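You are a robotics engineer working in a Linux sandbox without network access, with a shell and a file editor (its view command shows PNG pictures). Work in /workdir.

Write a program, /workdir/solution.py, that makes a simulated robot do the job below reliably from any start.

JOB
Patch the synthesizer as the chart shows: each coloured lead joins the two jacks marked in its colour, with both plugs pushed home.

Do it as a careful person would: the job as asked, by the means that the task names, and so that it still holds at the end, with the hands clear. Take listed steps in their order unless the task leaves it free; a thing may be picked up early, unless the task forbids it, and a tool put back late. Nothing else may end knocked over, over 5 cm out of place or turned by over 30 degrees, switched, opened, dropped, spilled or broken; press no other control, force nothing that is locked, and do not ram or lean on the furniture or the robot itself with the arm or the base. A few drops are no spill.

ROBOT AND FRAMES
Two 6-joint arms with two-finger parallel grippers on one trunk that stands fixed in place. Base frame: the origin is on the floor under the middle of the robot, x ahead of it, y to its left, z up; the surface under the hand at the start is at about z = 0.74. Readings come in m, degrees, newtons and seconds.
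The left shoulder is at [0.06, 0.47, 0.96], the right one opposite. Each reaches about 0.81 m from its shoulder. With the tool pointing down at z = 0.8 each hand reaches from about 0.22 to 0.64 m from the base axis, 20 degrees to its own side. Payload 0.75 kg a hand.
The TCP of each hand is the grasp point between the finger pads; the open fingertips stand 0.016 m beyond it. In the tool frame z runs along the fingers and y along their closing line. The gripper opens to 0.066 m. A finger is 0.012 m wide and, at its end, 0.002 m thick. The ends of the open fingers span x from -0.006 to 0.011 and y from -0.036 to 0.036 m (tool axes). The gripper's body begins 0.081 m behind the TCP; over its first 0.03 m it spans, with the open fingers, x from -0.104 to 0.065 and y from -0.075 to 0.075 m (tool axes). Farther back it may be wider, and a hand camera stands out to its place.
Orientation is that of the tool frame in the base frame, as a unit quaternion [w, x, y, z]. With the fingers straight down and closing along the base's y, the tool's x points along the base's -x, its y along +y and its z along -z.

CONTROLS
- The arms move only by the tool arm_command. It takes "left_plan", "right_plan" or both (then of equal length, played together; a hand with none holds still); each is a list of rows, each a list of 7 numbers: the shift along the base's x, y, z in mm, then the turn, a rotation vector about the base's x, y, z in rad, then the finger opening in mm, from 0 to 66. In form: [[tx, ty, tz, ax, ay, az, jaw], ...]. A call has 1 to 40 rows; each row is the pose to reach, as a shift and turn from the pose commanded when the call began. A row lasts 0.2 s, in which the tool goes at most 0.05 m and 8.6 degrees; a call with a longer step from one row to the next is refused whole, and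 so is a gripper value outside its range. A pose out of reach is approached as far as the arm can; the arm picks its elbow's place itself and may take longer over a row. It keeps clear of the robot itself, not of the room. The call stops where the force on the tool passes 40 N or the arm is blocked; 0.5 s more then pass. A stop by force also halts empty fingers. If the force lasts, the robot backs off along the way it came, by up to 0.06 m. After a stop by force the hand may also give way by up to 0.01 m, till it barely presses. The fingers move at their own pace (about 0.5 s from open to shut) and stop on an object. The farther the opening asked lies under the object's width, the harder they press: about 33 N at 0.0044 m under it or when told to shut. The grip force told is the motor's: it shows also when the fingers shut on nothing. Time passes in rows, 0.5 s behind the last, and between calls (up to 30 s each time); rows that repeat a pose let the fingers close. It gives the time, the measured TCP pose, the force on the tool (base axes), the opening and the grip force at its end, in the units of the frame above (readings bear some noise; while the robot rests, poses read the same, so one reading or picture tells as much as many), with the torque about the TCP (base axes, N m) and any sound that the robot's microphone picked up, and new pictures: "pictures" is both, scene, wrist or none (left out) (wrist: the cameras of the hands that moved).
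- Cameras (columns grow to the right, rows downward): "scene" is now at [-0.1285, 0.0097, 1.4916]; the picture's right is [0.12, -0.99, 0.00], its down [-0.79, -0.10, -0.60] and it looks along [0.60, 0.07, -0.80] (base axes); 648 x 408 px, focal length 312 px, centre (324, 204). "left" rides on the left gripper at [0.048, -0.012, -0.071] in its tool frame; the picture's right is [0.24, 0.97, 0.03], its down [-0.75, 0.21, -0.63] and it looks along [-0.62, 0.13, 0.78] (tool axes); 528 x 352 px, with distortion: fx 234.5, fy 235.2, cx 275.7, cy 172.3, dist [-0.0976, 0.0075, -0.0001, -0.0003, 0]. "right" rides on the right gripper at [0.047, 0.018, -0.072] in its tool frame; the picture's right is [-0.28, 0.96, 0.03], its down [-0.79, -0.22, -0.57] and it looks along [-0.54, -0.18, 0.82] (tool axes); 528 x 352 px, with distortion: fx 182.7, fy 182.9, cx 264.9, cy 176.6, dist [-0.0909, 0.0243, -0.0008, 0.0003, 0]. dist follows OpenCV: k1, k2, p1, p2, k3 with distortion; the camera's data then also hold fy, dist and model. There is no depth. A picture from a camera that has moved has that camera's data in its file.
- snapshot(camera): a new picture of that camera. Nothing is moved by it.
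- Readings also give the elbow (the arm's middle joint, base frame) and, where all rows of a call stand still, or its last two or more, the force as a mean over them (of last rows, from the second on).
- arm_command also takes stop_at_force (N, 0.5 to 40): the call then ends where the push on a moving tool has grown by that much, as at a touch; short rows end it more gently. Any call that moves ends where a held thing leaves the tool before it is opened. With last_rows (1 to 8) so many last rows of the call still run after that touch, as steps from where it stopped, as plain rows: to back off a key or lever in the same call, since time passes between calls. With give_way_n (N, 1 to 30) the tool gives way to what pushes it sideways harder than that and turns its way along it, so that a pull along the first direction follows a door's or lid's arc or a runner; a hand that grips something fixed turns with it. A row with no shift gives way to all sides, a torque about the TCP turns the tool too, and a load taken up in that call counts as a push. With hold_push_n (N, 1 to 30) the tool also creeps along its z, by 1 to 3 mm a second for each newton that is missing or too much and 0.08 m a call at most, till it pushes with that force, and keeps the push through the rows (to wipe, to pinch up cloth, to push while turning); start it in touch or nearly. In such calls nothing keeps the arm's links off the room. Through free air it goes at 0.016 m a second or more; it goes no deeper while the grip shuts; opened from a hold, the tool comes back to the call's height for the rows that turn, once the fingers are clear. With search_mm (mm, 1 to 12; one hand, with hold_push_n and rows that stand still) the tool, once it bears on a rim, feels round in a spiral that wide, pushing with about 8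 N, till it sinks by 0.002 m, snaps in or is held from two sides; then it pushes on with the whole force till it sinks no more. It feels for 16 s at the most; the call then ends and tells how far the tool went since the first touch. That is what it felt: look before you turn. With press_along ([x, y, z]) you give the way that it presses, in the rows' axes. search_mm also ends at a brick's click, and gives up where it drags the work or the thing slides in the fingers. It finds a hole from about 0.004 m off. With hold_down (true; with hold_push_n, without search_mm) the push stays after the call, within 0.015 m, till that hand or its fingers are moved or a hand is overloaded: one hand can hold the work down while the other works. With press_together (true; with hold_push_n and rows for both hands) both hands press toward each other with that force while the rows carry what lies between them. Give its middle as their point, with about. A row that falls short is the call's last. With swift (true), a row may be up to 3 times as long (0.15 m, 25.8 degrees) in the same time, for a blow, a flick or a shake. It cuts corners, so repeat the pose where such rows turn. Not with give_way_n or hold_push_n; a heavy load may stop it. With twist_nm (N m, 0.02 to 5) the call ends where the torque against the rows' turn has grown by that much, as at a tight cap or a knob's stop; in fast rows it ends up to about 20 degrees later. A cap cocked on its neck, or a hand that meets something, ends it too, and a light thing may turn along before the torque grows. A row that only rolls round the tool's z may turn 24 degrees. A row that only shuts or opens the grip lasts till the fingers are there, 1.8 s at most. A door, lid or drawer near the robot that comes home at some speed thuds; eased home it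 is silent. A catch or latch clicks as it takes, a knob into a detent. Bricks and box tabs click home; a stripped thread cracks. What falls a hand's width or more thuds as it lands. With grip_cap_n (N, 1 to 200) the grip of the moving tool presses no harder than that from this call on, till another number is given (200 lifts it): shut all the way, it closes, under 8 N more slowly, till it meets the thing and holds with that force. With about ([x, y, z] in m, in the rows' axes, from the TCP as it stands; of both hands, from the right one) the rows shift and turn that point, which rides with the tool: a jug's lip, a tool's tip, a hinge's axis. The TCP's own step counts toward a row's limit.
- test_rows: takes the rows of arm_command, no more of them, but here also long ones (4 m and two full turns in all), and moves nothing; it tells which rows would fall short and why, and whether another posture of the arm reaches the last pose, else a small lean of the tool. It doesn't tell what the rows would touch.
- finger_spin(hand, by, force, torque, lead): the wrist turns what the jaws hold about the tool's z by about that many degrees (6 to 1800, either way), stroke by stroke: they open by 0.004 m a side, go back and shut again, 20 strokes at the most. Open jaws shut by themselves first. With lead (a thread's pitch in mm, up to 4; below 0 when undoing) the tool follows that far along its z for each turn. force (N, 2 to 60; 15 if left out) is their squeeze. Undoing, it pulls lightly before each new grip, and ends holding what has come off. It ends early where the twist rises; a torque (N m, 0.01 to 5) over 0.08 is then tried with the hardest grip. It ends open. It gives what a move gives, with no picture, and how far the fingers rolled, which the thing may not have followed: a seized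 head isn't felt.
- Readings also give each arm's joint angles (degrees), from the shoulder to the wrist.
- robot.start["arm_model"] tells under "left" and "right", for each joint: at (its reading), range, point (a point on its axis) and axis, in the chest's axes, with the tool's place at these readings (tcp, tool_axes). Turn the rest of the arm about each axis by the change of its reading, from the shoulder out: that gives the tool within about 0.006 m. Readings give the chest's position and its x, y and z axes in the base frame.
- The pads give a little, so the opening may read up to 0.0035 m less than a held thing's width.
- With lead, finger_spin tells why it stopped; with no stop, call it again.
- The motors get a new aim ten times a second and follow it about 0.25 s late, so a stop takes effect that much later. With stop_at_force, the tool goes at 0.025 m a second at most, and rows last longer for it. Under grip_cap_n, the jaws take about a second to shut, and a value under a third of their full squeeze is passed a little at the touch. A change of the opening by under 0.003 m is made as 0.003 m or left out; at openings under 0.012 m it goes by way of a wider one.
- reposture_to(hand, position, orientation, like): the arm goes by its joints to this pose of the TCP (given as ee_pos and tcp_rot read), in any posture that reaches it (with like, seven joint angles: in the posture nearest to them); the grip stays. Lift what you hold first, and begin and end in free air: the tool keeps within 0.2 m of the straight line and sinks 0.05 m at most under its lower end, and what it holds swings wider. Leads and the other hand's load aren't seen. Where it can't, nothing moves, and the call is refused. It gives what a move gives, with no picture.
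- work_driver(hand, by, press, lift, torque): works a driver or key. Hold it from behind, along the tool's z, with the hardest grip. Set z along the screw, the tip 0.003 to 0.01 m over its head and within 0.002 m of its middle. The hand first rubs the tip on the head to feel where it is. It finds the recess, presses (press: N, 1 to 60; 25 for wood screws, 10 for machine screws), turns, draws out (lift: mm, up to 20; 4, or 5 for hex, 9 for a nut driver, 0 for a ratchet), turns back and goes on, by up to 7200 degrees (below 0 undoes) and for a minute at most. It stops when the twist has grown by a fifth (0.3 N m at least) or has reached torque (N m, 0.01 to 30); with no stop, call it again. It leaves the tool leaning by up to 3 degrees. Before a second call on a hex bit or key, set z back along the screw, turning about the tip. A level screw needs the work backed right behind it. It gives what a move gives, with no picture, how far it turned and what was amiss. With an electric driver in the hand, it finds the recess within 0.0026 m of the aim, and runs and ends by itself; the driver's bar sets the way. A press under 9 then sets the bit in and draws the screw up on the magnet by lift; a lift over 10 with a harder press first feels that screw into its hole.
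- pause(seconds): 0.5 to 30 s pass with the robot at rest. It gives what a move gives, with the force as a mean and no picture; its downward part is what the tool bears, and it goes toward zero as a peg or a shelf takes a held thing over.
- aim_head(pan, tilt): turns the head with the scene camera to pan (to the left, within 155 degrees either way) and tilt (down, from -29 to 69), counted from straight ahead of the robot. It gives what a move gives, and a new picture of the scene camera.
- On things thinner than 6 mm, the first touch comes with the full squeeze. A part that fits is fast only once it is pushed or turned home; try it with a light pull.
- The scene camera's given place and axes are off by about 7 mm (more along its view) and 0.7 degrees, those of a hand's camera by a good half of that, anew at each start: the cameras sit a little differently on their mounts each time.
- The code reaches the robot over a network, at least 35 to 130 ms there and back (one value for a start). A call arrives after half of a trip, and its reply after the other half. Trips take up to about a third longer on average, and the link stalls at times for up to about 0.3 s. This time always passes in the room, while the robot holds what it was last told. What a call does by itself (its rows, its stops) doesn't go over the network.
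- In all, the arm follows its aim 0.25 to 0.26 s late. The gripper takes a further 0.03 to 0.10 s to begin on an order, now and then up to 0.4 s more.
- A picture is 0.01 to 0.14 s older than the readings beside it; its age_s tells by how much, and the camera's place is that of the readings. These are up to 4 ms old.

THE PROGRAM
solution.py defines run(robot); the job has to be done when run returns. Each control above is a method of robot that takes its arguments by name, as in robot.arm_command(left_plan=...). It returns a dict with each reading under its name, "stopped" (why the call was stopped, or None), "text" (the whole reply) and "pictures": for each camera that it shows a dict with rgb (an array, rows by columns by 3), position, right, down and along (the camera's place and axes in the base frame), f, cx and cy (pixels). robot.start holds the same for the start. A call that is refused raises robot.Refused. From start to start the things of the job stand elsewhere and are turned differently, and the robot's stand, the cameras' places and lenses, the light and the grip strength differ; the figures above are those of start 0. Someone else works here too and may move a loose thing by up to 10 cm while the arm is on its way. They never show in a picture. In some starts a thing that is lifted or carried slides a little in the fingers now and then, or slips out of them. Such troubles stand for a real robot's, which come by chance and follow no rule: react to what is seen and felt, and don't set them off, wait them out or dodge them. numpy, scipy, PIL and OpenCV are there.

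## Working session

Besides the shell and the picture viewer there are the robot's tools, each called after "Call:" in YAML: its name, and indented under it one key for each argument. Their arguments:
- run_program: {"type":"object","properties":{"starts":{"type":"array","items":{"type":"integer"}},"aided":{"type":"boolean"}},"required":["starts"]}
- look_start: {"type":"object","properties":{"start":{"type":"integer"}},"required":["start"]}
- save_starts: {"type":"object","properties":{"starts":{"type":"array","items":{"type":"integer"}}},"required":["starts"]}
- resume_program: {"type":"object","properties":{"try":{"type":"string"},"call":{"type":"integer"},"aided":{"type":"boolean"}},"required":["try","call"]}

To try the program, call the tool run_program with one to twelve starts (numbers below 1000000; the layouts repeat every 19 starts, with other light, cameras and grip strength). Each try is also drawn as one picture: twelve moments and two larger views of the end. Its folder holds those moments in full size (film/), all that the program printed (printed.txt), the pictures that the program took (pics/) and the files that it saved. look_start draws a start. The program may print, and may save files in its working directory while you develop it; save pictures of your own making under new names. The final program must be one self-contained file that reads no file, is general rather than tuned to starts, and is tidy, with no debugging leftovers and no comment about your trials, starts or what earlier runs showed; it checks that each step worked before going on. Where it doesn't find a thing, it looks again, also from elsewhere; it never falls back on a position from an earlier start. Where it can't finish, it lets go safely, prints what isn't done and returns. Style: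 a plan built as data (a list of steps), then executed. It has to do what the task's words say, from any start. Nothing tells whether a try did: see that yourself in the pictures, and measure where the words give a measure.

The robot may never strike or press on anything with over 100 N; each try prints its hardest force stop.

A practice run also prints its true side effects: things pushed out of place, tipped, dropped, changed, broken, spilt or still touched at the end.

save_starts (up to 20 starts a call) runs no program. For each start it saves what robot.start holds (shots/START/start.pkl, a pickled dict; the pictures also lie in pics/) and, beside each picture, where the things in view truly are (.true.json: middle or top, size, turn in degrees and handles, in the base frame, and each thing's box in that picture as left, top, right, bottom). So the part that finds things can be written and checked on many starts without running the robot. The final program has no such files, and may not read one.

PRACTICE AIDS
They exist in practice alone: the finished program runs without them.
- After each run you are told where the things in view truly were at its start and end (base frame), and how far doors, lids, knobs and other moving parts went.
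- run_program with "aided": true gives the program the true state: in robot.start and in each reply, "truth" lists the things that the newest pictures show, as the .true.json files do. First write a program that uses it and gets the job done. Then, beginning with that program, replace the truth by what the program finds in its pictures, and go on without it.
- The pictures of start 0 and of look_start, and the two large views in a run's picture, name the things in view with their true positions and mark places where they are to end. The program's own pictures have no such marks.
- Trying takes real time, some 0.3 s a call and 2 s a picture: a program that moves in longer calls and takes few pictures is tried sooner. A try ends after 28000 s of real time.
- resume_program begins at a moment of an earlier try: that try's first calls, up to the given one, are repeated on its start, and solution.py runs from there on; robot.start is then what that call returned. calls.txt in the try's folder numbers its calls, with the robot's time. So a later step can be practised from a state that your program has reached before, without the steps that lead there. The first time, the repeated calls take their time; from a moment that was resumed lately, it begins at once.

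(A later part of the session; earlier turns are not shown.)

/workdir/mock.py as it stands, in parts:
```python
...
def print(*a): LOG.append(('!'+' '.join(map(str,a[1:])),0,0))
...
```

```bash
cd /workdir && cat src/plug.py src/colour.py; cat exp/full.py
```

```text
# A plug's frame has its origin in the body's front face and z toward the tip; nominal measures.
PIN_LENGTH, PIN_RADIUS, BODY_LENGTH, BODY_RADIUS, TAIL_LENGTH = 0.028, 0.003, 0.0255, 0.00665, 0.0365
CABLE_RADIUS, CABLE_LENGTH = 0.0021, 0.308
BODY_MIDDLE = np.array([0.0, 0.0, -BODY_LENGTH / 2])
LYING = np.array([0.02, 0.15, 0.001, 0.003, 0.003])    # doubt about a plug that lies flat with its x upward
SIDE, FRONT, REAR = 0, 1, -1
# What shows of a plug, told by the stretch that is left out. OWN is a hand's view of the plug whose body it holds.
WHOLE, BODY_ONLY, OWN, FRONT_ONLY, ENDS_ONLY = (0, 0), (0.013, 1), (0.001, 1), (-1, -0.007), (-0.022, -0.003)


def contour_marks():
    """Places on a plug's outline: (along the axis, radius, kind, sine of the angle round it, is coloured)."""
    marks = [(s, BODY_RADIUS, SIDE, 1, 1) for s in np.linspace(0.002 - BODY_LENGTH, -0.002, 8)]
    marks += [(-BODY_LENGTH - s, 0.00425 - 0.13 * s, SIDE, 1, 1) for s in (0.005, 0.007, 0.009)]
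    marks += [(0, BODY_RADIUS, FRONT, sine, 1) for sine in (0.1, 0.3, 0.62, 0.72, 0.82)]
    marks += [(-BODY_LENGTH, BODY_RADIUS, REAR, sine, 1) for sine in (0.76, 0.84)]
    marks += [(s, PIN_RADIUS, SIDE, 1, 0) for s in np.linspace(0.009, PIN_LENGTH - 0.003, 6)]
    marks += [(PIN_LENGTH, 0.0018, FRONT, sine, 0) for sine in (0.15, 0.45)]
    return np.vstack([marks, np.array(marks) * [1, 1, 1, -1, 1]])


MARKS = contour_marks()
COLOURED, TIP = MARKS[:, 4] > 0, MARKS[:, 0] == PIN_LENGTH
STRETCH = np.where(MARKS[:, 2] == SIDE, MARKS[:, 3], 0) + 3 * COLOURED    # the two sides and the ends, of pin and body
PINCHED = np.abs(MARKS[:, 0] + 0.01) < 0.009                         # hidden by the fingers that hold the body
SHADED = 0.8 * ((MARKS[:, 0] == 0) & (np.abs(MARKS[:, 3]) > 0.5))    # the front face may be too dark to show its colour


def outline(eye, points, axes, size, marks):
    """For plugs seen from `eye`: the marks' places and their outward directions across the line of sight."""
    along, radius, kind, sine = marks[:, 0] * size, marks[:, 1] * size, marks[:, 2], marks[:, 3]
    to_eye = eye - points
    height = np.sum(to_eye * axes, axis=1, keepdims=True)
    near = to_eye - height * axes
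    distance = np.maximum(np.linalg.norm(near, axis=1, keepdims=True), 0.01)
    near = near / distance
    near_rim = (kind * (along - height) > 0) | ((along == 0) & (np.abs(sine) < 0.5))
    cosine = np.where(kind == SIDE, radius / distance, np.sqrt(1 - sine ** 2) * np.where(near_rim, 1, -1))
    sine = np.sign(sine) * np.sqrt(1 - cosine ** 2)
    near, across, axes = near[:, None], np.cross(axes, near)[:, None], axes[:, None]
    radial = cosine[..., None] * near + sine[..., None] * across
    places = points[:, None] + along[:, None] * axes + radius[:, None] * radial
    sight = places - eye
    rim = unit(np.sum(sight * radial, -1, keepdims=True) * axes - np.sum(sight * axes, -1, keepdims=True) * radial)
    rim *= np.sign(np.sum(rim * axes, -1, keepdims=True)) * kind[:, None]
    return places, np.where((kind == SIDE)[:, None], radial, rim)


def varied(plug, changes):
    """Places and axes of a plug after (tilt to x, tilt to y, shift x, y, z) in its own frame, about its body."""
    tilt = length(changes[:, :2])[:, None]
    axes = np.hstack([changes[:, :2] * np.sinc(tilt / np.pi), np.cos(tilt)]) @ plug[:3, :3].T
    return apply(plug, changes[:, 2:] + BODY_MIDDLE) - axes * BODY_MIDDLE[2], axes


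def varied_pose(plug, change):
    points, axes = varied(plug, change[None])
    return pose(frame(axes[0], plug[:3, 0]), points[0])


class Shot:
    """A view made ready for finding the plugs of one colour by the part of them that shows."""

    def __init__(self, view, tint, colour, size, part=WHOLE, favour=1):
        self.view, self.tint, self.size, self.colour, self.part = view, tint, size, colour, part
        self.by_edges = colour == "white" and favour > 1 and part is not OWN    # in the air, white takes on the tint of the room
        self.plain = self.shows(MARKS[:, 0]) & ~(PINCHED & (part is OWN))
        self.image = cv2.GaussianBlur(view.rgb.astype(np.float32), (0, 0), 0.7)
        self.like = tint.likeness(self.image, colour, favour)
        self.layers = np.dstack([np.sqrt(self.image + 10), self.like])
        down, right = np.gradient(self.layers[..., :3], axis=(0, 1))
        energy = dot(right, right) + dot(down, down)
        self.grain = (np.dstack([dot(right, right) - dot(down, down), 2 * dot(right, down)])
                      / (0.7 * energy + 0.5 * cv2.GaussianBlur(energy, (0, 0), 1.5) + 0.05)[..., None])

    def shows(self, stations):
        return (stations <= self.part[0]) | (stations >= self.part[1])

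    def scores(self, points, axes):
        """From 0 to 1: how much of each plug's outline is an edge, with the lead's colour inside the body."""
        def core(*stations):
            stations = np.array(stations)[self.shows(np.array(stations)), None] * self.size
            return sample(self.like, self.view.project(points[:, None] + stations * axes[:, None])).mean(axis=1)

        some = np.nonzero(self.shows(MARKS[:, 0]))[0][1::2]
        places, outward = outline(self.view.eye, points, axes, self.size, MARKS[some])
        step = np.maximum(0.0016, 1.2 * length(points - self.view.eye) / self.view.f[0])[:, None, None]
        inner, outer = (sample(self.layers, self.view.project(places + way * step * outward)) for way in (-1, 1))
        contrast = np.sum((inner[..., :3] - outer[..., :3]) ** 2, axis=-1)
        contrast = contrast / (contrast + 0.7)
        border = contrast if self.colour == "white" else 0.25 * contrast + 0.75 * (1 - outer[..., 3])
        body = (np.maximum(inner[..., 3], SHADED[some]) * border)[:, COLOURED[some]].mean(axis=1)
        body = (0.75 * body + 0.25) * core(-0.033, -0.028, -0.02, -0.012, -0.005)
        if not self.shows(PIN_LENGTH):
            return body
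        pin = 0.5 * contrast[:, ~(COLOURED | TIP)[some]].mean(axis=1) + 0.5 * contrast[:, TIP[some]].mean(axis=1)
        bare = 1 - 0.3 * core(0.012, 0.018, 0.024) * (self.colour != "white")
        return body * bare * (1 + (pin - 0.8) * (0.8 if self.part is FRONT_ONLY else 0.2))

    def edginess(self, places, outward):
        """From -1 to 1: how exactly an edge runs through each place, across its outward direction."""
        pixels = self.view.project(places)
        right, down = np.moveaxis(unit(self.view.project(places + 0.001 * outward) - pixels), -1, 0)
        return dot(sample(self.grain, pixels), np.stack([right ** 2 - down ** 2, 2 * right * down], -1))

    def crispness(self, points, axes):
        """How exactly edges run along all stretches of each outline; about 0.45 at most by chance."""
        some = self.plain & (COLOURED | self.shows(PIN_LENGTH))
        along = self.edginess(*outline(self.view.eye, points, axes, self.size, MARKS[some]))
        stretches = [along[:, STRETCH[some] == stretch].mean(axis=1) for stretch in set(STRETCH[some])]
        return np.mean(stretches, axis=0) - 0.3 * np.std(stretches, axis=0)

    def merits(self, points, axes, strict=False):
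        """Scores and crispness in one figure."""
        scores, crispness = self.scores(points, axes), self.crispness(points, axes)
        if self.by_edges:
            return 0.25 * scores + 0.9 * crispness
        return scores * (1 + (crispness - 0.45) * (1.5 if strict or self.colour == "white" else 0.6))

    def trust(self, plug):
        """From 0 to 1: how surely the plug is there, by its colour or by its edges."""
        points, axes = plug[None, :3, 3], plug[None, :3, 2]
        return max(self.scores(points, axes)[0] * (0.45 if self.by_edges else 1), 2 * self.crispness(points, axes)[0] - 0.55)

    def edges(self, plug, reach):
        """Edges near the outline: places, outward directions, how far out each lies, a pixel's size there, trust."""
        places, outward = (a[0] for a in outline(self.view.eye, plug[None, :3, 3], plug[None, :3, 2], self.size, MARKS))
        pixels = self.view.project(places)
        normals = self.view.project(places + 0.001 * outward) - pixels
        scale = 0.001 / (np.linalg.norm(normals, axis=1) + 1e-6)
        offsets = np.arange(-14, 15) * 0.5
        lines = sample(np.dstack([self.image, self.like]), pixels[:, None] + offsets[:, None] * unit(normals)[:, None])
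        slope = np.linalg.norm(lines[:, 5:-3, :3] - lines[:, 3:-5, :3], axis=-1)
        inner = np.maximum(lines[:, :-8, 3], SHADED[:, None])
        outer = lines[:, 8:, 3] * (0.3 if self.colour == "white" else 0.9)
        fitting = np.where(COLOURED[:, None], 1 if self.by_edges else inner * (1 - outer), 0.5)
        peaks = (slope > np.roll(slope, 1, axis=1)) & (slope >= np.roll(slope, -1, axis=1))
        merit = peaks * fitting * slope ** 2 / (slope ** 2 + 100) * np.exp(-0.5 * (offsets[4:-4] / reach) ** 2)
        rows, best = np.arange(len(MARKS)), 1 + np.argmax(merit[:, 1:-1], axis=1)
        found = offsets[4 + best] + 0.5 * vertex(slope[rows, best - 1], slope[rows, best], slope[rows, best + 1])
        seen = self.view.inside(pixels, 5) & (self.view.depth(places) > 0.02) & self.plain
        return places, outward, found * scale, scale, merit[rows, best] * seen


def search_plug(shots, guess, spread):
    """The change to a guessed plug pose that best matches the shots; `spread` is the guess's doubt."""
    def merit(changes):
        return np.mean([shot.merits(*varied(guess, changes)) for shot in shots], axis=0) - 0.008 * length(changes / spread) ** 2

    eye, effort = apply(inverse(guess), shots[0].view.eye), 4 if shots[0].by_edges else 1
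    changes = DICE.normal(size=(effort * (5000 if max(spread / [30, 30, 1, 1, 1]) > 0.01 else 1200), 5)) * spread * 1.3
    merits, step = merit(changes), np.minimum(spread, [0.15, 0.15, 0.002, 0.002, 0.002])
    for count, shrink in zip(effort * np.array([40, 30, 20, 14, 10, 6, 3, 2]), np.geomspace(0.8, 0.15, 8)):
        moves = DICE.normal(size=(count, effort * 320 // count, 5)) * step * shrink
        changes = changes[np.argsort(-merits)[:count], None]
        moves[..., 2:] += unit(changes[..., 2:] - eye) * DICE.normal(size=moves[..., :1].shape) * min(spread[2:]) * shrink * 1.5
        moves[:, 0] = 0
        merits = merit((changes + moves).reshape(-1, 5)).reshape(count, -1)
        changes, merits = (changes + moves)[np.arange(count), merits.argmax(axis=1)], merits.max(axis=1)
    return changes[np.argmax(merits)]


def refine_plug(shots, guess, spread, change, slack=0.001):
    """Fit the outline to the edges. All shots but the first may be out of place by `slack`."""
    doubt = np.r_[spread, np.tile([0.25, slack, slack, slack], len(shots))]
    doubt[6:9] = 1e-6
    values = np.r_[change, np.zeros(4 * len(shots))]
    plug, shifts = varied_pose(guess, change), DICE.normal(size=(600, 3)) * 1.5
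    for first, shot in zip(range(10, len(values), 4), shots[1:]):
        merit = shot.merits(plug[:3, 3] + shifts * slack, np.tile(plug[:3, 2], (len(shifts), 1))) - 0.015 * dot(shifts, shifts)
        values[first:first + 3] = shifts[np.argmax(merit)] * slack
    for reach in (3.0, 3.0, 2.0, 2.0, 1.3, 1.0, 1.0)[3 * shots[0].by_edges:]:
        plug = varied_pose(guess, values[:5])
        axis = plug[:3, 2]
        spins = np.cross(axis, varied(guess, values[:5] + 1e-4 * np.eye(5)[:2])[1]) / 1e-4
        firmness, pull = np.diag(doubt ** -2.0), -values / doubt ** 2
        for first, shot in zip(range(5, len(values), 4), shots):
            shown = shifted(plug, values[first + 1:first + 4])
            places, outward, miss, scale, trust = shot.edges(shown, reach)
            slope = np.zeros((len(MARKS), len(values)))
            slope[:, :2], slope[:, 2:5] = np.cross(places - apply(shown, BODY_MIDDLE), outward) @ spins.T, outward @ guess[:3, :3]
            slope[:, first], slope[:, first + 1:first + 4] = scale * COLOURED, outward
            miss = miss - values[first] * slope[:, first]
            trust = trust * (COLOURED | TIP | (reach < 1.5) | (shot.part in (FRONT_ONLY, ENDS_ONLY)))
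            weight = trust / (0.4 * scale) ** 2 / (1 + (miss / scale / (0.5 * reach)) ** 2)
            firmness, pull = firmness + slope.T * weight @ slope, pull + slope.T * weight @ miss
        values = values + np.linalg.solve(firmness, pull)
    return varied_pose(guess, values[:5])


def find_plug(shots, guess, spread, slack=0.001):
    """The pose of the plug near a guess, and how well each shot shows it."""
    spread = np.asarray(spread, float)
    plug = refine_plug(shots, guess, spread, search_plug(shots[:1] if slack > 0.002 else shots, guess, spread), slack)
    return plug, [shot.trust(plug) for shot in shots]


def trace_cable(shot, points, way):
    """Shift, tilt and bend a row of points along `way` until the shot shows the cable there."""
    modes, spread = np.linspace(-1, 1, len(points))[:, None] ** np.arange(3)[:, None, None] * way, [0.028, 0.008, 0.003]

    def cost(v):
        places = points + np.tensordot(v, modes, 1)
        across = unit(np.cross(np.gradient(places, axis=1), places - shot.view.eye))
        edges = np.array([shot.edginess(places + side * CABLE_RADIUS * across, across).mean(axis=1) for side in (-1, 1)])
        core = sample(shot.like, shot.view.project(places)).mean(axis=1)
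        crispness = (edges.min(axis=0) + edges.mean(axis=0)) / 2
        return 0.015 * length(v / spread) ** 2 - crispness - (core - crispness) * (0.2 if shot.by_edges else 0.6)

    values, least = minimise(cost, np.zeros(3), spread, 12000, 10)
    return points + np.tensordot(values, modes, 1), -least


# Lead colours as places in the chroma plane (toward red, toward yellow-green) of a white-balanced picture.
PALETTE = {"red": (0.66, 0.04), "orange": (0.60, 0.26), "yellow": (0.45, 0.50), "green": (-0.22, 0.42),
           "teal": (-0.53, -0.01), "blue": (-0.40, -0.38), "purple": (0.0, -0.41), "pink": (0.31, -0.12),
           "white": (0.0, 0.0)}
KNOWN = 4    # by so much a lead's colour is favoured once it is known which plug is in view


def chroma(rgb):
    rgb = np.asarray(rgb, np.float32)
    plane = np.array([[1.0, 0.0], [-0.5, 0.866], [-0.5, -0.866]], np.float32)
    return rgb @ plane / np.hypot(rgb.max(axis=-1, keepdims=True), 25)


class Tint:
    """How one camera renders white, the table and the leads."""

    def __init__(self):
        self.whites, self.tables, self.hues = [], [], np.ones(60)
        self.gain, self.table, self.leads = np.ones(3, np.float32), np.array([0.22, 0.2]), np.array(list(PALETTE.values()))

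    def learn(self, view, panel, size):
        def colours(points):
            points = apply(panel, points.reshape(-1, 3) * size)
            pixels = view.project(points)
            values = sample(view.rgb, pixels[view.inside(pixels) & (view.depth(points) > 0)]).astype(np.float32)
            return values[np.argsort(values.sum(axis=1))]

        face = colours(sheet(np.arange(-0.055, 0.068, 0.0015), np.arange(-0.15, 0.15, 0.0015)))
        self.whites.append(unit(face[int(0.85 * len(face)):int(0.98 * len(face))].mean(axis=0)))
        white = np.median(self.whites, axis=0)
        self.gain = (white.mean() / white).astype(np.float32)
        beside = np.r_[-0.34:-0.2:0.01, 0.2:0.34:0.01]
        table = colours(sheet(np.arange(-0.14, 0.1, 0.01), beside, -CASE_HEIGHT))
        table = table[(table.max(axis=1) > 90) & (table.max(axis=1) < 250)]
        if len(table) > 60:
            self.tables.append(np.median(table, axis=0))
            self.table = np.median(chroma(np.array(self.tables) * self.gain), axis=0)
        self.learn_reds(chroma(cv2.blur(view.rgb, (2, 2)) * self.gain))

    def learn_reds(self, shades):
        """Red and orange lie only 20 degrees of hue apart, so find where this camera shows the two."""
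        self.hues += np.histogram(np.degrees(bearing(shades[length(shades) > 0.45])), 60, (-15.5, 44.5))[0]
        counts = cv2.GaussianBlur(self.hues, (0, 0), 2).ravel()
        shift = np.radians(np.argmax(counts[10:31] * counts[30:51] * np.hanning(31)[5:-5]) - 10)
        self.leads[:2] = [PALETTE["red"], PALETTE["orange"]] @ about(Z, -shift)[:2, :2]

    def likeness(self, rgb, colour, favour=1):
        """From 0 to 1: how much each pixel looks like this lead (None: any lead) and not like another or the table."""
        rgb = rgb * self.gain
        shades = np.vstack([self.leads, self.table, self.table * 1.2], dtype=np.float32)
        softness = float(np.clip(0.11 * dot(self.table, self.table), 0.002, 0.011)) if colour == "white" else 0.011
        votes = np.exp(np.minimum((chroma(rgb) @ shades.T - 0.5 * dot(shades, shades)) / softness, 70))
        mine = votes[..., list(PALETTE).index(colour)] if colour else votes[..., :len(PALETTE)].sum(axis=-1)
        share = favour * mine / (votes.sum(axis=-1) + (favour - 1) * mine)
        return share * np.clip(rgb.max(axis=-1) / (50 if favour == 1 else 40) - 1, 0, 1) if colour == "white" else share
import sys, time
def _f(x, k=1, n=1):
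    return " ".join(("%%.%df" % n) % v for v in np.ravel(x) * k)
def _caller(d=2):
    f = sys._getframe(d)
    while f.f_code.co_name in ("feasible", "w", "<lambda>", "<genexpr>", "go", "reach", "<listcomp>"): f = f.f_back
    return f.f_code.co_name
def _wrap(owner, name, after):
    d = owner if isinstance(owner, dict) else None
    f = d[name] if d else getattr(owner, name)
    def w(*a, **k):
        t0 = time.process_time(); r = f(*a, **k); after(_caller(), r, time.process_time() - t0, *a, **k); return r
    if d: d[name] = w
    else: setattr(owner, name, w)
VIEWS, FITS, G = {}, [], globals()
def _seen(who, v, dt, rig, arm=None):
    v.picture["n"] = PROXY.n
    VIEWS[PROXY.n] = dict(who=who if who != "shot" else _caller(4), cam=arm.hand if arm else "scene", place=v.place, tool=arm.tool if arm else None, jaw=arm.opening if arm else 0, colour=NOW[0],
                          picture={**v.picture, "rgb": cv2.imencode(".jpg", v.rgb, [cv2.IMWRITE_JPEG_QUALITY, 96, cv2.IMWRITE_JPEG_SAMPLING_FACTOR, cv2.IMWRITE_JPEG_SAMPLING_FACTOR_444])[1]})
def _fit(who, r, dt, shots, guess, spread, *a, **k):
    FITS.append(dict(who=who, n=[s.view.picture["n"] for s in shots], colour=shots[0].colour, guess=guess, spread=spread, plug=r[0], scores=r[1]))
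    d = inverse(guess) @ r[0]
    if who != "fitted": note("  fit", who, _f(r[1], 1, 2), "d", _f(d[:3, 3], 1e3), "tilt", _f(d[:2, 2], 57.3))
def _min(who, r, dt, *a, **k):
    if who not in ("plan_seating", "find_chart", "search_plug"): note("  opt", who, "%.1f" % r[1], _f(r[0], 1, 2) if len(r[0]) < 12 else "", "cpu %.1f" % dt)
def _move(who, r, dt, rig, paths, *a, **k):
    note("  mv", who, *["%s %s e %s F %s o %.1f" % (m.hand[0], _f(m.tool[:3, 3], 1e3, 0), _f((m.tool - m.kin.forward(p[-1]))[:3, 3], 1e3), _f(rig.reply[m.hand + "_force"], 1, 0), m.opening * 1e3) for m, p in paths.items()])
def _held(arm): return "held %s phi %.1f" % (_f(arm.held[:3, 3], 1e3), np.degrees(np.arctan2(arm.held[0, 2], arm.held[2, 2])))
NOW = [None]
_wrap(Rig, "look", _seen); _wrap(Rig, "look_round", _seen); _wrap(G, "find_plug", _fit); _wrap(G, "minimise", _min); _wrap(Rig, "move", _move)
_wrap(Rig, "grip", lambda who, r, dt, rig, arm, jaw: note("  grip", arm.hand[0], jaw, "%.1f" % (arm.opening * 1e3), "F", _f(rig.reply[arm.hand + "_force"], 1, 0)))
_wrap(G, "close_on", lambda who, r, dt, rig, arm, *a: note("  closed", _held(arm)))
_wrap(G, "sight_panel", lambda who, r, dt, v, panel, *a: note("  rings", who, r and len(r[1])))
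_wrap(G, "watch_swing", lambda who, r, dt, rig, arm, c, p: note("  swing %.1f" % (r[1] * 1e3), _f(apply(inverse(p), r[0][:3, 3]), 1e3)))
def _tip(rig, p):
    d = apply(p, UP * PIN_LENGTH * rig.room.size) - rig.room.jacks; return _f(d[np.argmin(length(d))], 1e3)
_wrap(G, "loose_plugs", lambda who, r, dt, *a: note("  loose", [(_f(p[:3, 3], 1e3, 0), round(s, 2)) for p, s in r]))
SEAT = [None]
def _st(): s = SEAT[0]; return _f(about(Z, -s.forward) @ s.tip, 1e3)
_wrap(Seating, "__init__", lambda who, r, dt, s, *a: SEAT.__setitem__(0, s))
def _aimed(who, r, dt, s, *a): note("  aim", _held(s.arm), "fix", _f(apply(s.fix, s.arm.tool[:3, 3]) - s.arm.tool[:3, 3], 1e3), "tip", _st())
_wrap(Seating, "take_aim", _aimed)
def _sh(who, r, dt, rig, arm, colour, *a):
    note("  held " + who, _f(r[0][:3, 3], 1e3), "lat %.1f slid %.1f" % (np.degrees(r[0][1, 2]), -1 if r[1] is None else r[1] * 1e3), _f(FITS[-1]["scores"], 1, 2))
    FITS[-1]["plug"] = arm.tool @ r[0]
_wrap(G, "see_held", _sh)
_wrap(G, "see_slant", lambda who, r, dt, rig, arm, *a: note("  slant", _held(arm), _f(FITS[-2]["scores"], 1, 2)))
def _stroked(who, r, dt, s, aside, h):
    note("  @", "dry" if h > 0 else "dip", _st(), "F", _f(s.rig.reply[s.arm.hand + "_force"], 1, 0))
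def _missed(who, r, dt, s, n, *a):
    if who == "find_hole" and (n[-1] == 12 or s.tip[2] < -0.006):
        note("  @ deep", _st(), n[-1])
        if s.tip[2] > -0.006: s.rig.look(s.arm)
def _laid(who, r, dt, rig, *a): rig.look_round()
_wrap(Seating, "press", _missed); _wrap(G, "take_cable", _laid); _wrap(Seating, "take_aim", lambda who, r, dt, s: s.rig.room.anchor is not None and LEADS < 9 and s.rig.look_round())
_wrap(Seating, "stroke", _stroked)
_wrap(Seating, "press", lambda who, r, dt, s, n, *a: note("  @ press", n[-1], a, "SNAP" * s.rig.snapped, _st(), "lean", _f((about(Z, -s.forward) @ (s.fix @ s.arm.tool @ s.arm.held)[:3, 2])[:2], 57.3), "F", _f(s.rig.reply[s.arm.hand + "_force"], 1, 0)))
def _announce(name):
    f = G[name]
    def w(rig, *a, **k):
        note(name.upper(), *[getattr(x, "hand", x) for x in a if isinstance(x, (str, int, Arm))]); return f(rig, *a, **k)
    G[name] = w
for _n in ("pick_up", "hand_over", "catch_other_end", "plug_in", "recover", "show_plug", "put_down", "shed_cable", "take_cable", "lay_cable", "hang_anew", "unplug"): _announce(_n)
_advance = advance
def advance(rig, step, *a):
    NOW[0] = step.colour
    if step.colour in FORCE and rig.room.anchor is not None and rig.other(a[0]).hold is BY_PIN:
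        FORCE.remove(step.colour); print("NOT a trouble: forced drop"); let_go(rig, rig.other(a[0]), WIDE); a[2][pick_up] = 2; overlook(rig)
    if TROUBLES[0] >= LIMIT: raise Exception("too many troubles")
    for arm in rig.arms: arm.picture = {**arm.picture, "rgb": arm.picture["rgb"] * 0}
    rig.head_picture = {**rig.head_picture, "rgb": rig.head_picture["rgb"] * 0}; rig.reply = {**rig.reply, "pictures": None}
    checkpoint((rig, PLAN)); return _advance(rig, step, *a)
def main(robot, state):
    global PLAN
    try:
        if state:
            rig, PLAN = state; rig.retries = 0; PLAN = make_plan({s.colour: s.jacks for s in PLAN})
        else:
            rig = Rig(robot); survey_room(rig); PLAN = make_plan(study_chart(rig))
        rig.room.__dict__ = {**Room(None, None).__dict__, **rig.room.__dict__}
        todo = [s for s in PLAN if not all(j in rig.room.seated for j in s.jacks)][:LEADS]
        for step in todo * (1 if state else 2):
            carry_out(rig, step)
            if not all(j in rig.room.seated for j in step.jacks): print("GAVE UP", step.colour)
        overlook(rig)
        print("SEATED", len(rig.room.seated), rig.room.loose or "")
    finally:
        pickle.dump((VIEWS, FITS), open("views.pkl", "wb"))
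_wrap(G, "search_lead", lambda who, r, dt, *a: note("  chosen %.1f" % r.cost, r.arm.hand, _f(r.plug[:3, 3], 1e3, 0), "entry", _f(r.entry, 1e3, 0), r.jaw))

def _standing(who, r, dt, s): FITS[-1]["plug"] = s.arm.tool @ FITS[-1]["plug"]; note("  @ standing", r is not None and _f(about(Z, -s.forward) @ ((s.fix @ r)[:3, 3] - s.home[:3, 3]), 1e3), _f(FITS[-1]["scores"], 1, 2))
_wrap(Seating, "see_standing", _standing)
_wrap(G, "let_go", lambda who, r, dt, *a: who == "plug_in" and SEAT[0].see_standing())
_wrap(Seating, "push_home", lambda who, r, dt, s, *a: (s.see_standing(), r or print("NOT SNAPPED")))
_wrap(Seating, "pull_out", lambda who, r, dt, s: note("  pulled", r))
_wrap(Seating, "brush", lambda who, r, dt, s, *a: note("  @ brushed", _f(a, 1e3)))

TROUBLES = [0]
_wrap(G, "recover", lambda *a: TROUBLES.__setitem__(0, TROUBLES[0] + 1))
def _aimed2(who, r, dt, s): who == "unplug" and s.rig.look_round()
_wrap(Seating, "pull_out", _aimed2); _wrap(G, "lift_lead", lambda who, r, dt, rig, arm: who == "unplug" and rig.look_round())
def _traced(who, r, dt, shot, p, way):
    VIEWS[PROXY.n]["trace"] = r[0]; note("  trace %.2f" % r[1], _f(r[0][5] - p[5], 1e3))
_wrap(G, "trace_cable", _traced)
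```

```bash
cd /workdir && ls; ls tries 2>/dev/null | tail -3; cat sc.py hk.py mock.py | head -150
```

```text
build.py
cg.py
chr.py
cn.py
crop.py
dev.py
e1.py
e2.py
ed.py
exp
hb.py
hk.py
ho.py
ins.py
km.py
lk.py
m2.py
mock.py
mont.py
o.sh
oc.py
op.py
op2.py
p1.py
pics
pr.py
r1.py
r2.py
r3.py
r4.py
r5.py
r6.py
r7.py
r9.py
rf.py
rod.py
runs
sc.py
seg.sh
sg.sh
shots
sm.py
sn.py
solution.py
src
src_029
src_034
src_036
src_036b
src_037
src_old
start0
t.py
t1.py
t2.py
t3.py
tc.py
tw.py
v
vw.py
w1.py
w2.py
w3.py
w4.py
wb.py
wh.py
wk.py
wt.py
wv.py
zj.py
from dev import *; loadall()
# sc.py cols run:n|who|last ... : head pictures zoomed on the synth
ims=[]
for spec in sys.argv[2:]:
  run,ns=spec.split(':');shot,V,F,rig=views(run);S=[n for n in V if V[n]['cam']=='scene']
  for t in ns.split(','):
    if t[0].isdigit(): a,b=(t.split('-')*2)[:2];sel=[n for n in S if int(a)<=n<=int(b)]
    elif t=='last': sel=S[-1:]
    else: sel=[n for n in S if V[n]['who']==t][1:]
    for n in sel:
        v=shot(n,colour='red').view;c=v.project(rig.room.panel[:3,3]+[.02,0,.04]);k=2.0;M=np.array([[k,0,200-k*c[0]],[0,k,140-k*c[1]]])
        im=cv2.warpAffine((255*(v.rgb/255.)**.75).astype(np.uint8),M,(400,270),flags=cv2.INTER_CUBIC);cv2.putText(im,run.split('_')[-1]+':'+str(n),(3,264),0,.45,(255,255,0),1)
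        ims.append(im)
grid(ims,int(sys.argv[1]))
from dev import *; loadall()
import re
# hk.py run_start from to : lowest hand parts over the seated plugs, per call
def paths(run,a0,a1):
    d='%03d_start%s'%(int(run.split('_')[0]),run.split('_')[1])
    ns=sorted(int(re.search(r'state_(\d+)',f)[1]) for f in glob.glob('runs/'+d+'/state_*.bin'))
    L=pickle.load(open('runs/'+d+'/log.pkl','rb'));n0=max(n for n in ns if n<=a0);rig=kept(d+'/state_%d.bin'%n0)[0]
    for n,name,kw,e in L:
        if n<=n0 or n>a1: continue
        if name=='reposture_to':
            a=rig.arms[kw['hand']=='right'];w=kw['orientation'];a.aim=pose(Rotation.from_quat(w[1:]+w[:1]).as_matrix(),kw['position'])
        if name=='arm_command':
            for a in rig.arms:
                if a.hand+'_plan' in kw:
                    r=np.array(kw[a.hand+'_plan']);T=nudged(a.aim,np.c_[r[:,3:6],r[:,:3]/1e3]);q=a.kin.solve(T)+a.offset
                    q=q+np.array([SAG*a.kin.weight(x)/STIFFNESS for x in q]);a.aim=T[-1]
                    if n>=a0: yield n,rig,a,q,e
        if 'left_joint angles' in e:
            for a in rig.arms:
                a.update(e)
                if e['stopped']: a.guess_aim()
        if n in ns: rig=kept(d+'/state_%d.bin'%n)[0]
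NAMES='f f f f f f cam cam2 neck back wrist wrist2 bar bar bar bar'.split()
if __name__=='__main__':
  for spec in sys.argv[1:]:
    run,r=spec.split(':');print(spec)
    for n,rig,a,q,e in paths(run,*map(int,r.split('-'))):
        h,a.hold=a.hold,None;P,R,W=arm_balls(a,q,30,True);a.hold=h;room=rig.room
        P=P[:,6:16];R=R[6:16];loc=apply(inverse(room.panel),P.reshape(-1,3)).reshape(P.shape);hgt=loc[...,2]-R
        near=np.min([room.from_plugs(P+room.panel[:3,0]*s) for s in(0,.04,.08)],axis=0)-R<.03
        hgt=np.where(near,hgt,9);i=np.unravel_index(hgt.argmin(),hgt.shape)
        if hgt.min()<.15 and len(q)>1: print('  ',n,a.hand[0],'row %d/%d'%(i[0]+1,len(q)),NAMES[6+i[1]],'h %.0f'%(hgt.min()*1e3),(loc[i][:2]*1e3).round(),'F',np.round(e[a.hand+'_force']),'STOP'*bool(e['stopped']))
import os; os.environ['OPENBLAS_NUM_THREADS']='1'
from dev import *; loadall(); import time
G=globals();LOG=[];POSES={}
def _caller(d=2):
    f=sys._getframe(d)
    while f.f_code.co_name in("feasible","<lambda>","<genexpr>","go","<listcomp>"): f=f.f_back
    return f.f_code.co_name
_min=minimise
def minimise(*a,**k):
    r=_min(*a,**k);LOG.append((_caller(),r[1],r[0]));return r
def _move(rig,paths,*a,**k):
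    for arm,p in paths.items():
        w=np.degrees(abs((np.array(p[-1])-arm.q)[3::2].sum()))
        if arm.hold and w>130: LOG.append(("!tw%.0f%s"%(w,sys._getframe(2).f_code.co_name[:4]),0,0))
    for arm,p in paths.items(): arm.reading=np.array(p[-1])-arm.offset;arm.opening=arm.opening if arm.hold else arm.jaw/1000
Rig.move=_move;Rig.call=lambda *a,**k:{};Rig.check_holds=lambda s:0;Rig.fix_aim=lambda s,a:0
def _grip(rig,arm,jaw): arm.jaw=float(jaw);arm.opening=jaw/1000
Rig.grip=_grip
class S: pass
def _shot(rig,arm,*a,**k): s=S();s.view=arm.view;return s
Rig.shot=_shot
def close_on(rig,arm,hold,plug,*a): arm.jaw=0.;arm.opening=hold.width-.001;arm.hold,arm.held=hold,centred(inverse(arm.tool)@plug,hold)
def see_plug(rig,arm,colour,shots,g,spread,*a): return varied_pose(np.reshape(g,(-1,4,4))[0],DICE.normal(size=5)*np.array(spread)*.4)
def see_slant(*a): pass
def watch_swing(rig,arm,c,p): return p,0
def trace_cable(s,p,way): return p+way*DICE.uniform(-.03,.03)+np.linspace(-1,1,11)[:,None]*way*DICE.normal()*.005,.8
def withdraw(rig,arm,n):
    for _ in range(n): rig.move({arm:[nearby(rig,arm,shifted(arm.tool,0.028*unit(UP-arm.tool[:3,2]*LEVEL*0.8)),0.003)]})
def pick_up(rig,colour,worker):
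    rig.move({a:[parked(a)] for a in rig.arms});h=rig.other(worker)
    t=pose(leaning(-.3*h.side,.4),[.42,.36*h.side,1.13]);rig.move({h:[h.kin.solve(t)]})
    close_on(rig,h,BY_PIN,t@inverse(grasp(pose(),BY_PIN,1.4)))
Seating.take_aim=lambda s:(s.rig.go(s.arm,s.over(.04),s.over(-s.pin)),POSES.__setitem__((s.colour,s.rig.room.anchor is not None),([a.tool for a in s.rig.arms],s.home)),True)[-1];Seating.find_hole=lambda s:True;Seating.push_home=lambda s,e:True
def print(*a): LOG.append(('!'+' '.join(map(str,a[1:])),0,0))
import builtins
def rigs():
    out={}
    for d in sorted(glob.glob('/workdir/runs/0[23]*_start*')):
        if os.path.exists(d+'/state_74.bin'): out[int(d.split('start')[1])%19]=d+'/state_74.bin'
    return out
def Step(*a): return a
_Step=namedtuple("Step","colour jacks side");Step=_Step
if __name__=='__main__':
    R=rigs();builtins.print(sorted(R));plan=make_plan(PAIRS);ab=dict(plan_meeting='M',plan_take='t',plan_waiting='W',take_cable='C',lay_cable='L',travel='v',hang_anew='HANG')
    for n in map(int,sys.argv[2:]):
        rig=kept(R[n])[0];rig.retries=0;rig.room.__dict__={**Room(None,None).__dict__,**rig.room.__dict__};t0=time.time()
        builtins.print('layout',n,rig.room.panel[:3,3].round(2),round(float(np.degrees(bearing(rig.room.panel[:3,0])))))
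        for st in plan:
            LOG.clear();w=assign(rig,st)[0];carry_out(rig,st)
            tools,home=POSES.get((st.colour,True),([pose()]*2,pose()));d=tools[w.side>0][:3,3]-home[:3,3]
            builtins.print('  ',st.colour[:3],w.hand[0],'d%.0f h%.0f'%(length(d[:2])*100,d[2]*100),' '.join(k if k[0]=='!' else '%s%.0f'%(ab[k],c) for k,c,v in LOG if k[0]=='!' or k in ab and c>float(sys.argv[1])))
        builtins.print('   cpu',round(time.time()-t0))
```

```bash
cd /workdir && ls runs/038_start66 | grep -v state_ | head; ls runs/038_start66/film; python sc.py 3 38_66:last 38_68:last 38_70:last 38_57:last 38_59:last 38_64:last
```

```text
calls.txt
film
film.png
log.pkl
out.txt
pics
printed.txt
solution.py
views.pkl
00_0s.png
01_76s.png
02_154s.png
03_359s.png
04_586s.png
05_763s.png
06_997s.png
07_1261s.png
08_1550s.png
09_1767s.png
10_1889s.png
11_1952s.png
```

View /workdir/v/a.png

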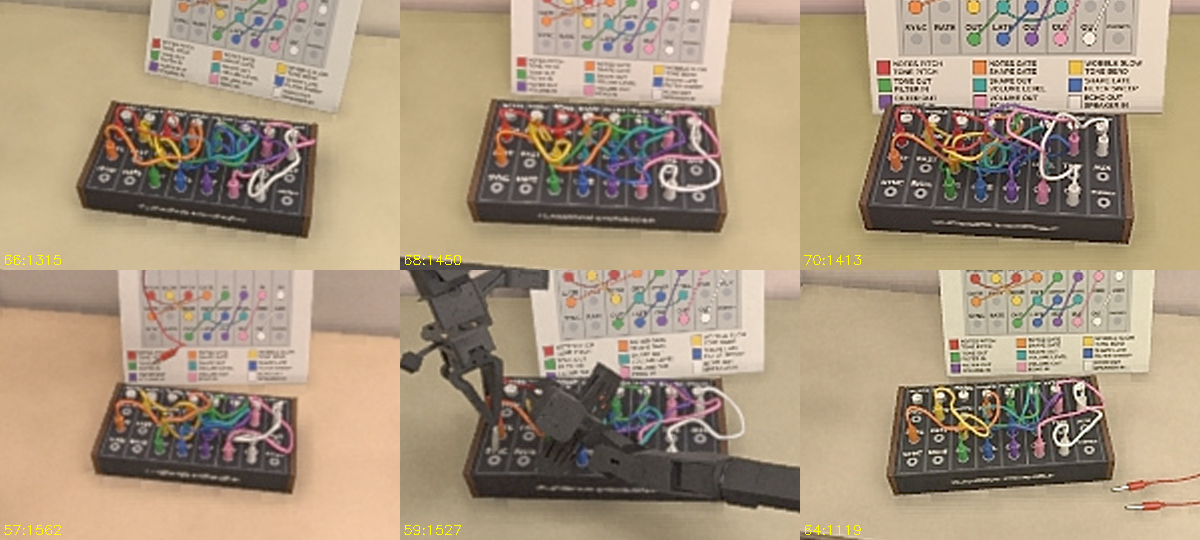

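```bash
cd /workdir && python -c "
import cv2,numpy as np
ims=[]
for s in (66,68,70):
    im=cv2.imread('runs/038_start%d/film.png'%s); print(im.shape)
import glob
for s in (66,68,70,64):
    f=sorted(glob.glob('runs/038_start%d/film/*'%s))[-1]; im=cv2.imread(f); print(im.shape); ims.append(im)
cv2.imwrite('v/a.png',np.vstack([np.hstack(ims[:2]),np.hstack(ims[2:])]))
"
```

```text
(1000, 1280, 3)
(1000, 1280, 3)
(1000, 1280, 3)
(400, 640, 3)
(400, 640, 3)
(400, 640, 3)
(400, 640, 3)
```

View /workdir/v/a.png

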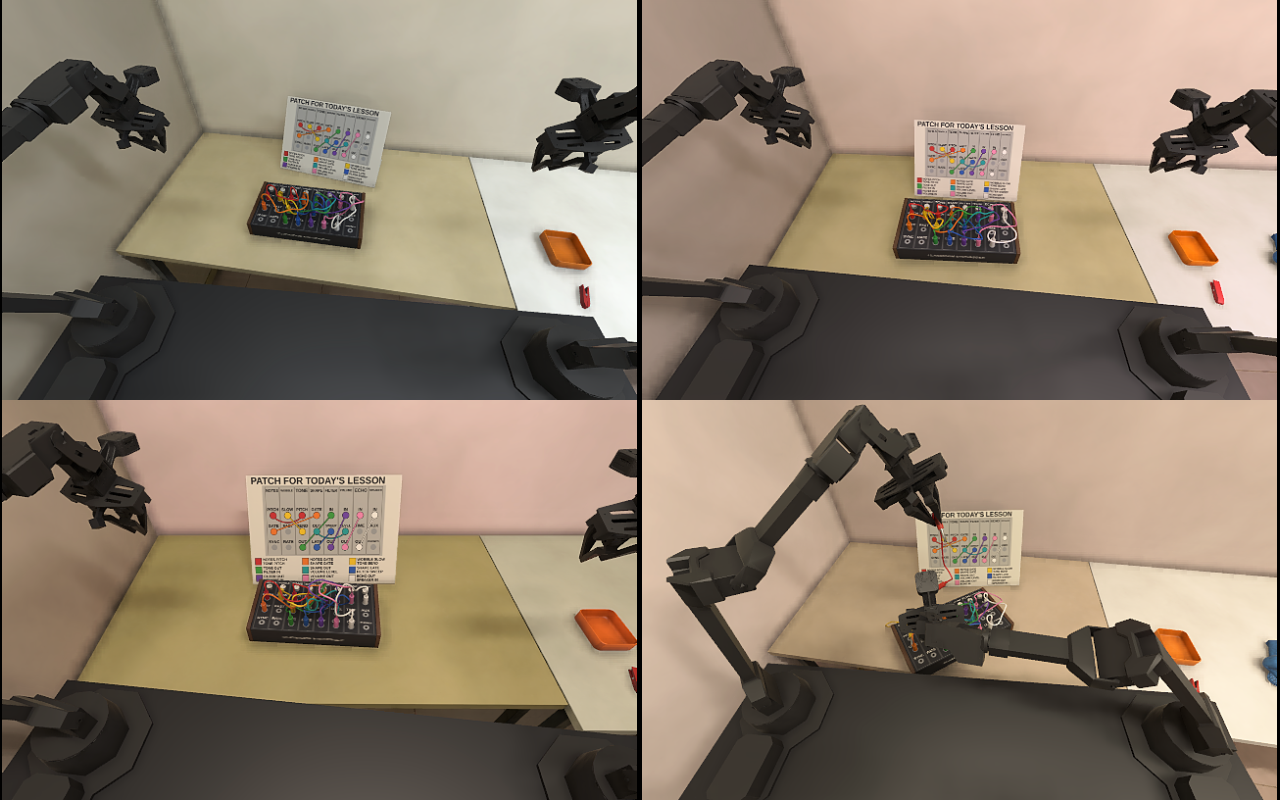

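```bash
cd /workdir && cat sg.sh; for s in 57 59 64; do python sm.py 38 $s; done
```

```text
#!/bin/bash
r=$(printf %03d ${1%_*})_start${1#*_}; echo "== $1"
awk -v a=$2 -v b=$3 '/^\[/{n=substr($1,2)+0} n>=a&&n<=b' /workdir/runs/$r/out.txt | grep -v "CHECKP\|opt nearby\|opt trace\|>>\|${4:-XXX}" | sed 's/ t=[0-9]*\]//;s/^\[//;s/  */ /g;s/ cpu .*//;s/np.float64//g' | cut -c1-${W:-170}
start57 
  white: P74 H98 C110 Ir126.. H150 T162 Ir169.. L189 
  pink: P193 H209 C221 Il237.. H261 T273 Il280.. L304 
  purple: P308 H324 C336 Il352.. H377 T389 Il396.. L420 
  blue: P424 H440 C452 Il468.. H489 T501 Il508.. L531 
  teal: P535 H551 H563 C575 HANG575 Il592bb.. H653 T665 Il672.. L696 
  green: P700 H718 H728 C740 HANG740 Il757bb.. H814 T826 Il833.... L878 
  orange: P882 H902 H912 C924 Il940.. H965 T977 Il984.. L1008 
  yellow: P1012 H1028 H1038 C1050 Il1066.. H1088 T1100 Il1107.. L1135 
  red: P1139 H1155 C1167 Il1183.. <NOT a trouble: forced drop> U1210 S1227 H1230 <red plug has turned in left hand> H1233 <red plug has turned in left hand> H1236 <a move was stopped: stopped in row 28 (left hand): force on > H1243 <red plug has turned in left hand> H1246 <red plug has turned in left hand> D1249 <something holds left arm back> <a move was stopped: out of reach> P1256 H1280 <right arm cannot go straight there> H1283 H1295 C1307 HANG1307 <right arm cannot go straight there> C1322 HANG1322 <right hand does not see red plug> C1325 HANG1325 <right hand does not see red plug> C1328 HANG1328 <right hand does not see red plug> Il1331.. <NOT SNAPPED> S1369 <red plug does not go home> Il1372b.. U1419 S1439 H1442 H1456 Il1468 <left camera does not see jacks> Il1478bb.. U1541 S1562 H1565 <red plug has turned in left hand> Exception: too many troubles
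start59 
  white: P74 H102 H112 C124 Il140.. H165 T177 Il184.. L210 
  pink: P214 H230 C242 Il258.. H278 T290 Il297.. L322 
  purple: P326 H342 C354 Il370.. H394 T406 Il413.. L437 
  blue: P441 H457 C469 Il501.. H527 T539 <right hand got no good hold> T547 Il554.. L577 
  teal: P581 H597 H609 C621 Il637bb.. H698 T710 Il717.. L742 
  green: P746 H762 H774 C786 Il802.. H824 T836 <right hand got no good hold> T844 Il851.. L877 
  orange: P881 H897 H907 C919 Il935.. H957 T969 Il976.. L1000 
  yellow: P1004 H1020 H1030 C1042 Il1058.. H1086 T1098 Il1105bb.. L1165 
  red: P1169 H1185 C1197 Il1213.. <NOT SNAPPED> S1246 <red plug does not go home> Il1249 <left camera does not see jacks> Il1259 <left camera does not see jacks> Il1269 <left camera does not see jacks> Il1279bb.. <NOT a trouble: forced drop> U1342 S1363 C1366 HANG1366 <right hand got no good hold> C1393 HANG1393 Il1410bb.. H1469 T1481 Il1488.. <a move was stopped: stopped in row 2 (left hand): force on t> T1520 Il1527 S1534 <red plug does not find its jack> H1537 <right hand does not see red plug> H1540 <right arm cannot go straight there> H1543 <right arm cannot go straight there> H1546 <red plug has turned in left hand> H1549 <red plug has turned in left hand> D1552 Exception: too many troubles
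start64 
  white: P74 H102 C114 Ir130.. H155 T167 Ir174.. L195 
  pink: P199 H215 C227 Il243.. H265 T277 Il284.. L305 
  purple: P309 H325 C337 Il353.. H374 T388 Il395.. L418 
  blue: P422 H438 C450 Il466.. H488 T500 <right hand got no good hold> T508 Il515.. L536 
  teal: P540 H556 H566 C578 Il594bb.. H657 T669 Il676.. L701 
  green: P705 H721 H731 C743 Il759.. H783 T795 Il802.. L824 
  orange: P828 H844 H854 C866 Il882.. H905 T917 Il924... L959 
  yellow: P963 H979 H989 C1001 Il1017.. H1039 T1051 Il1058bb.. L1113 
  red: P1117 H1133 C1145 Il1161... S1200 <a move was stopped: stopped in row 10 (right hand): arm was > SHED1205 SHED1207 SHED1209 SHED1211 Il1215bb.. <NOT SNAPPED> <left hand got no good hold> H1274 <a move was stopped: stopped in row 12 (right hand): arm was > SHED1279 <a move was stopped: stopped in row 9 (right hand): force on > H1281 <a move was stopped: stopped in row 7 (right hand): force on > SHED1286 SHED1288 SHED1290 SHED1292 H1296 THUD C1308 Il1332bb.. <NOT SNAPPED> S1388 <red plug does not go home> H1392 <red plug has turned in right hand> H1395 C1407 Il1423bb. <a move was stopped: stopped in row 1 (right hand): held thin> C1474 HANG1474 Il1499bb.. <NOT SNAPPED> <left hand got no good hold> H1555 C1567 Il1583bb.. <NOT SNAPPED> <left hand got no good hold> H1643 C1655 Il1671bb.. <NOT SNAPPED> S1731 <red plug does not go home> H1735 <red plug has turned in right hand> H1738 C1750 <right hand does not see red plug> C1752 HANG1752 <right hand does not see red plug> Exception: too many troubles
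```

```bash
cd /workdir && cat vw.py; W=130 ./sg.sh 38_59 1213 1260 "dry\|fit see_own"
```

```text
from dev import *; loadall()
# vw.py cols scale run:n,n,a-b ...   views with fits drawn (scale 'z' = zoom on the fits)
cols,s=int(sys.argv[1]),sys.argv[2];ims=[]
for spec in sys.argv[3:]:
    run,ns=spec.split(':');d=rundir(run) if run.isdigit() else '/workdir/runs/%03d_start%s'%(int(run.split('_')[0]),run.split('_')[1])
    V,F=pickle.load(open(d+'/views.pkl','rb'))
    for t in ns.split(','):
        if t=='last': sel=[max(V)]
        elif t[0].isdigit(): a,b=(t.split('-')*2)[:2];sel=[n for n in V if int(a)<=n<=int(b)]
        else: sel=[n for n in V if V[n]['who']==t]
        for n in sel:
            e=V[n];v=View({**e['picture'],'rgb':cv2.imdecode(e['picture']['rgb'],1)},e['place']);fs=[f for f in F if n in f['n']]
            lab='%s:%d %s %s '%(run,n,e['cam'][0],e['who'][:9])+' '.join('%.2f'%f['scores'][f['n'].index(n)] for f in fs[-4:])
            if s=='z':
                if fs: ims.append(drawplug(v,fs[-1]['plug'],1.0,256,lab))
                continue
            im=v.rgb;k=float(s);flip=im.shape[0]==352
            if flip: M=np.array([[-k,0,527*k],[0,-k,351*k]])
            else: c=v.project([.5,.06,.79]);M=np.array([[1.6*k,0,k*(264-1.6*c[0])],[0,1.6*k,k*(176-1.6*c[1])]])
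            im=cv2.warpAffine(im,M,(int(528*k),int(352*k)),flags=cv2.INTER_CUBIC)
            for f in fs:
                P=outline(v.eye,f['plug'][None,:3,3],f['plug'][None,:3,2],1.0,MARKS)[0][0]
                for q in v.project(P)@M[:,:2].T+M[:,2]: cv2.circle(im,tuple(int(x) for x in q),0,(0,255,255),-1)
            if 'trace' in e:
                for q in v.project(e['trace'])@M[:,:2].T+M[:,2]: cv2.circle(im,tuple(int(x) for x in q),0,(0,255,255),-1)
            cv2.putText(im,lab,(4,13),0,.42,(255,255,0),1);ims.append(im)
grid(ims,cols)
== 38_59
1213 grip r 0 5.2 F -4 -10 3
1213 closed held -16.8 -0.0 3.1 phi 72.9
1213 PLUG_IN left red 2
1213 opt plan_waiting 0.0 0.35 0.12 0.97 0.09 0.50 0.51
1214 mv travel l 479 215 960 e 0.0 -0.0 -0.5 F 2 -2 3 o 13.6 r 336 121 963 e 0.2 -0.4 -0.9 F 2 -0 -4 o 5.2
1215 mv take_aim l 479 216 912 e 0.0 1.0 1.3 F 0 -0 3 o 13.6
1216 held firm 8.1 0.1 23.8 lat 0.2 slid 0.0 0.77
1217 mv take_aim l 478 215 894 e -0.5 -0.2 1.4 F 1 -0 3 o 13.6
1218 rings see_jacks 1
1219 mv take_aim l 479 214 880 e -0.5 -0.3 1.0 F -1 -1 4 o 13.6
1220 rings see_jacks 1
1220 aim held 8.1 0.1 23.8 phi 22.5 fix -0.2 0.5 -0.3 tip -0.2 -0.4 9.0
1222 @ dip 0.2 1.2 -1.2 F 1 -2 4
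1223 @ press 6.0 () -1.0 0.3 -2.7 lean 0.1 0.0 F -1 0 2
1224 @ deep -2.5 0.4 -9.5 9.0
1224 @ press 9.0 () -2.5 0.4 -9.5 lean -0.6 -0.0 F 2 -2 4
1225 @ deep -1.8 0.6 -16.7 14.0
1225 @ press 14.0 () -1.8 0.6 -16.7 lean -0.2 0.1 F 6 -3 13
1226 @ press 14.0 (0.0,) -1.2 0.6 -18.9 lean -0.1 0.0 F -0 1 19
1227 @ press 14.0 (0.0,) 0.3 0.8 -19.5 lean 0.3 0.1 F 2 -2 19
1228 @ press 18.0 (0.0,) 0.8 0.8 -20.1 lean 0.5 0.3 F -2 1 23
1229 @ press 22.0 (0.0,) -0.0 0.9 -23.1 lean -0.1 0.3 F -2 1 24
1230 @ press 22.0 (0.0,) -0.0 0.9 -26.1 lean 0.2 0.5 F 5 -5 25
1231 @ press 22.0 (0.0,) 0.1 0.9 -26.5 lean 0.2 0.5 F -1 -2 26
1232 @ press 26.0 (0.0,) 0.2 0.8 -27.7 lean 0.2 0.4 F 0 -2 29
1233 @ press 26.0 ((0.0),) 0.2 0.7 -28.0 lean 0.2 0.4 F -0 -2 30
1234 @ press 26.0 ((0.015),) -0.3 0.5 -29.5 lean 0.2 0.7 F 9 -8 21
1235 @ press 0.0 () -0.4 0.4 -29.3 lean 0.0 0.3 F -3 2 0
1236 @ standing -0.0 0.1 2.8 0.84
NOT SNAPPED
1237 @ standing -0.0 0.2 2.8 0.82
1238 grip l 23 23.2 F -1 -0 3
1239 mv pull_out l 479 211 844 e -0.1 -3.4 2.2 F 1 -3 4 o 23.2
1240 grip l 0 13.6 F 2 -2 3
1240 closed held 10.2 0.0 24.2 phi 22.9
1241 @ press -10 (0.02,) 0.7 0.4 -26.4 lean 0.4 0.4 F -6 2 -11
1242 @ press -13 (0.02,) 1.4 0.5 -23.1 lean 0.7 0.5 F -8 2 -13
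1243 @ press -16 (0.02,) 1.8 0.8 -18.1 lean 0.8 0.4 F -8 3 -10
1244 @ press -19 (0.02,) 18.8 5.6 14.1 lean 4.5 1.5 F -7 3 0
1245 mv pull_out l 479 214 891 e -1.2 0.5 -0.9 F 0 -0 -4 o 13.6
1245 pulled True
1246 mv plug_in l 479 212 931 e -1.4 -0.7 -1.2 F 1 0 -5 o 13.6
1246 SHOW_PLUG left red
1246 opt show_plug 0.0 0.32 0.07 1.11 -0.00 -0.00 -0.14 1.73 1.25
1246 opt travel 0.2
1247 mv travel l 322 71 1135 e 0.3 -0.5 0.8 F 1 0 -4 o 13.6 r 371 19 1101 e -0.6 -0.5 -1.2 F 5 6 -0 o 5.2
1248 fit see_slant 1.29 d 3.6 2.2 1.0 tilt 10.7 0.0
1249 held see_slant 14.0 0.1 24.8 lat -0.6 slid 2.8 0.84
1249 slant held 14.0 0.1 24.8 phi 33.7 1.29
Trouble: the red plug does not go home
1249 RECOVER
1249 PLUG_IN left red 2
1249 opt plan_waiting -1.2 0.34 0.12 0.98 0.10 0.50 0.25
1249 opt travel 0.1
1250 mv travel l 479 215 965 e 0.5 0.3 1.2 F 8 -4 -0 o 13.6 r 330 124 971 e 0.2 0.0 1.1 F 1 2 3 o 5.2
1251 mv take_aim l 479 216 914 e 0.7 1.3 0.2 F -1 -0 3 o 13.6
1252 held firm 14.3 0.1 24.1 lat -0.4 slid 0.0 0.81
1253 mv take_aim l 479 215 896 e 0.0 0.2 0.8 F -0 -1 3 o 13.6
1254 rings see_jacks None
1255 mv take_aim l 479 215 882 e -0.2 0.3 0.8 F 0 -1 4 o 13.6
1256 rings see_jacks None
1257 rings track_panel 4
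Trouble: the left camera does not see the jacks
1257 RECOVER
1258 mv withdraw l 472 224 909 e 1.3 0.9 0.6 F 6 -4 -3 o 13.6
1259 mv withdraw l 466 233 935 e 1.5 1.0 0.8 F 8 -4 -3 o 13.6
1259 PLUG_IN left red 2
1259 opt plan_waiting 0.2 0.34 0.13 0.97 -0.03 0.59 1.31
1260 mv travel l 479 216 962 e -0.1 1.5 -1.9 F -6 4 -1 o 13.6 r 331 125 953 e 0.3 -0.5 -1.1 F 5 9 -3 o 5.2
```

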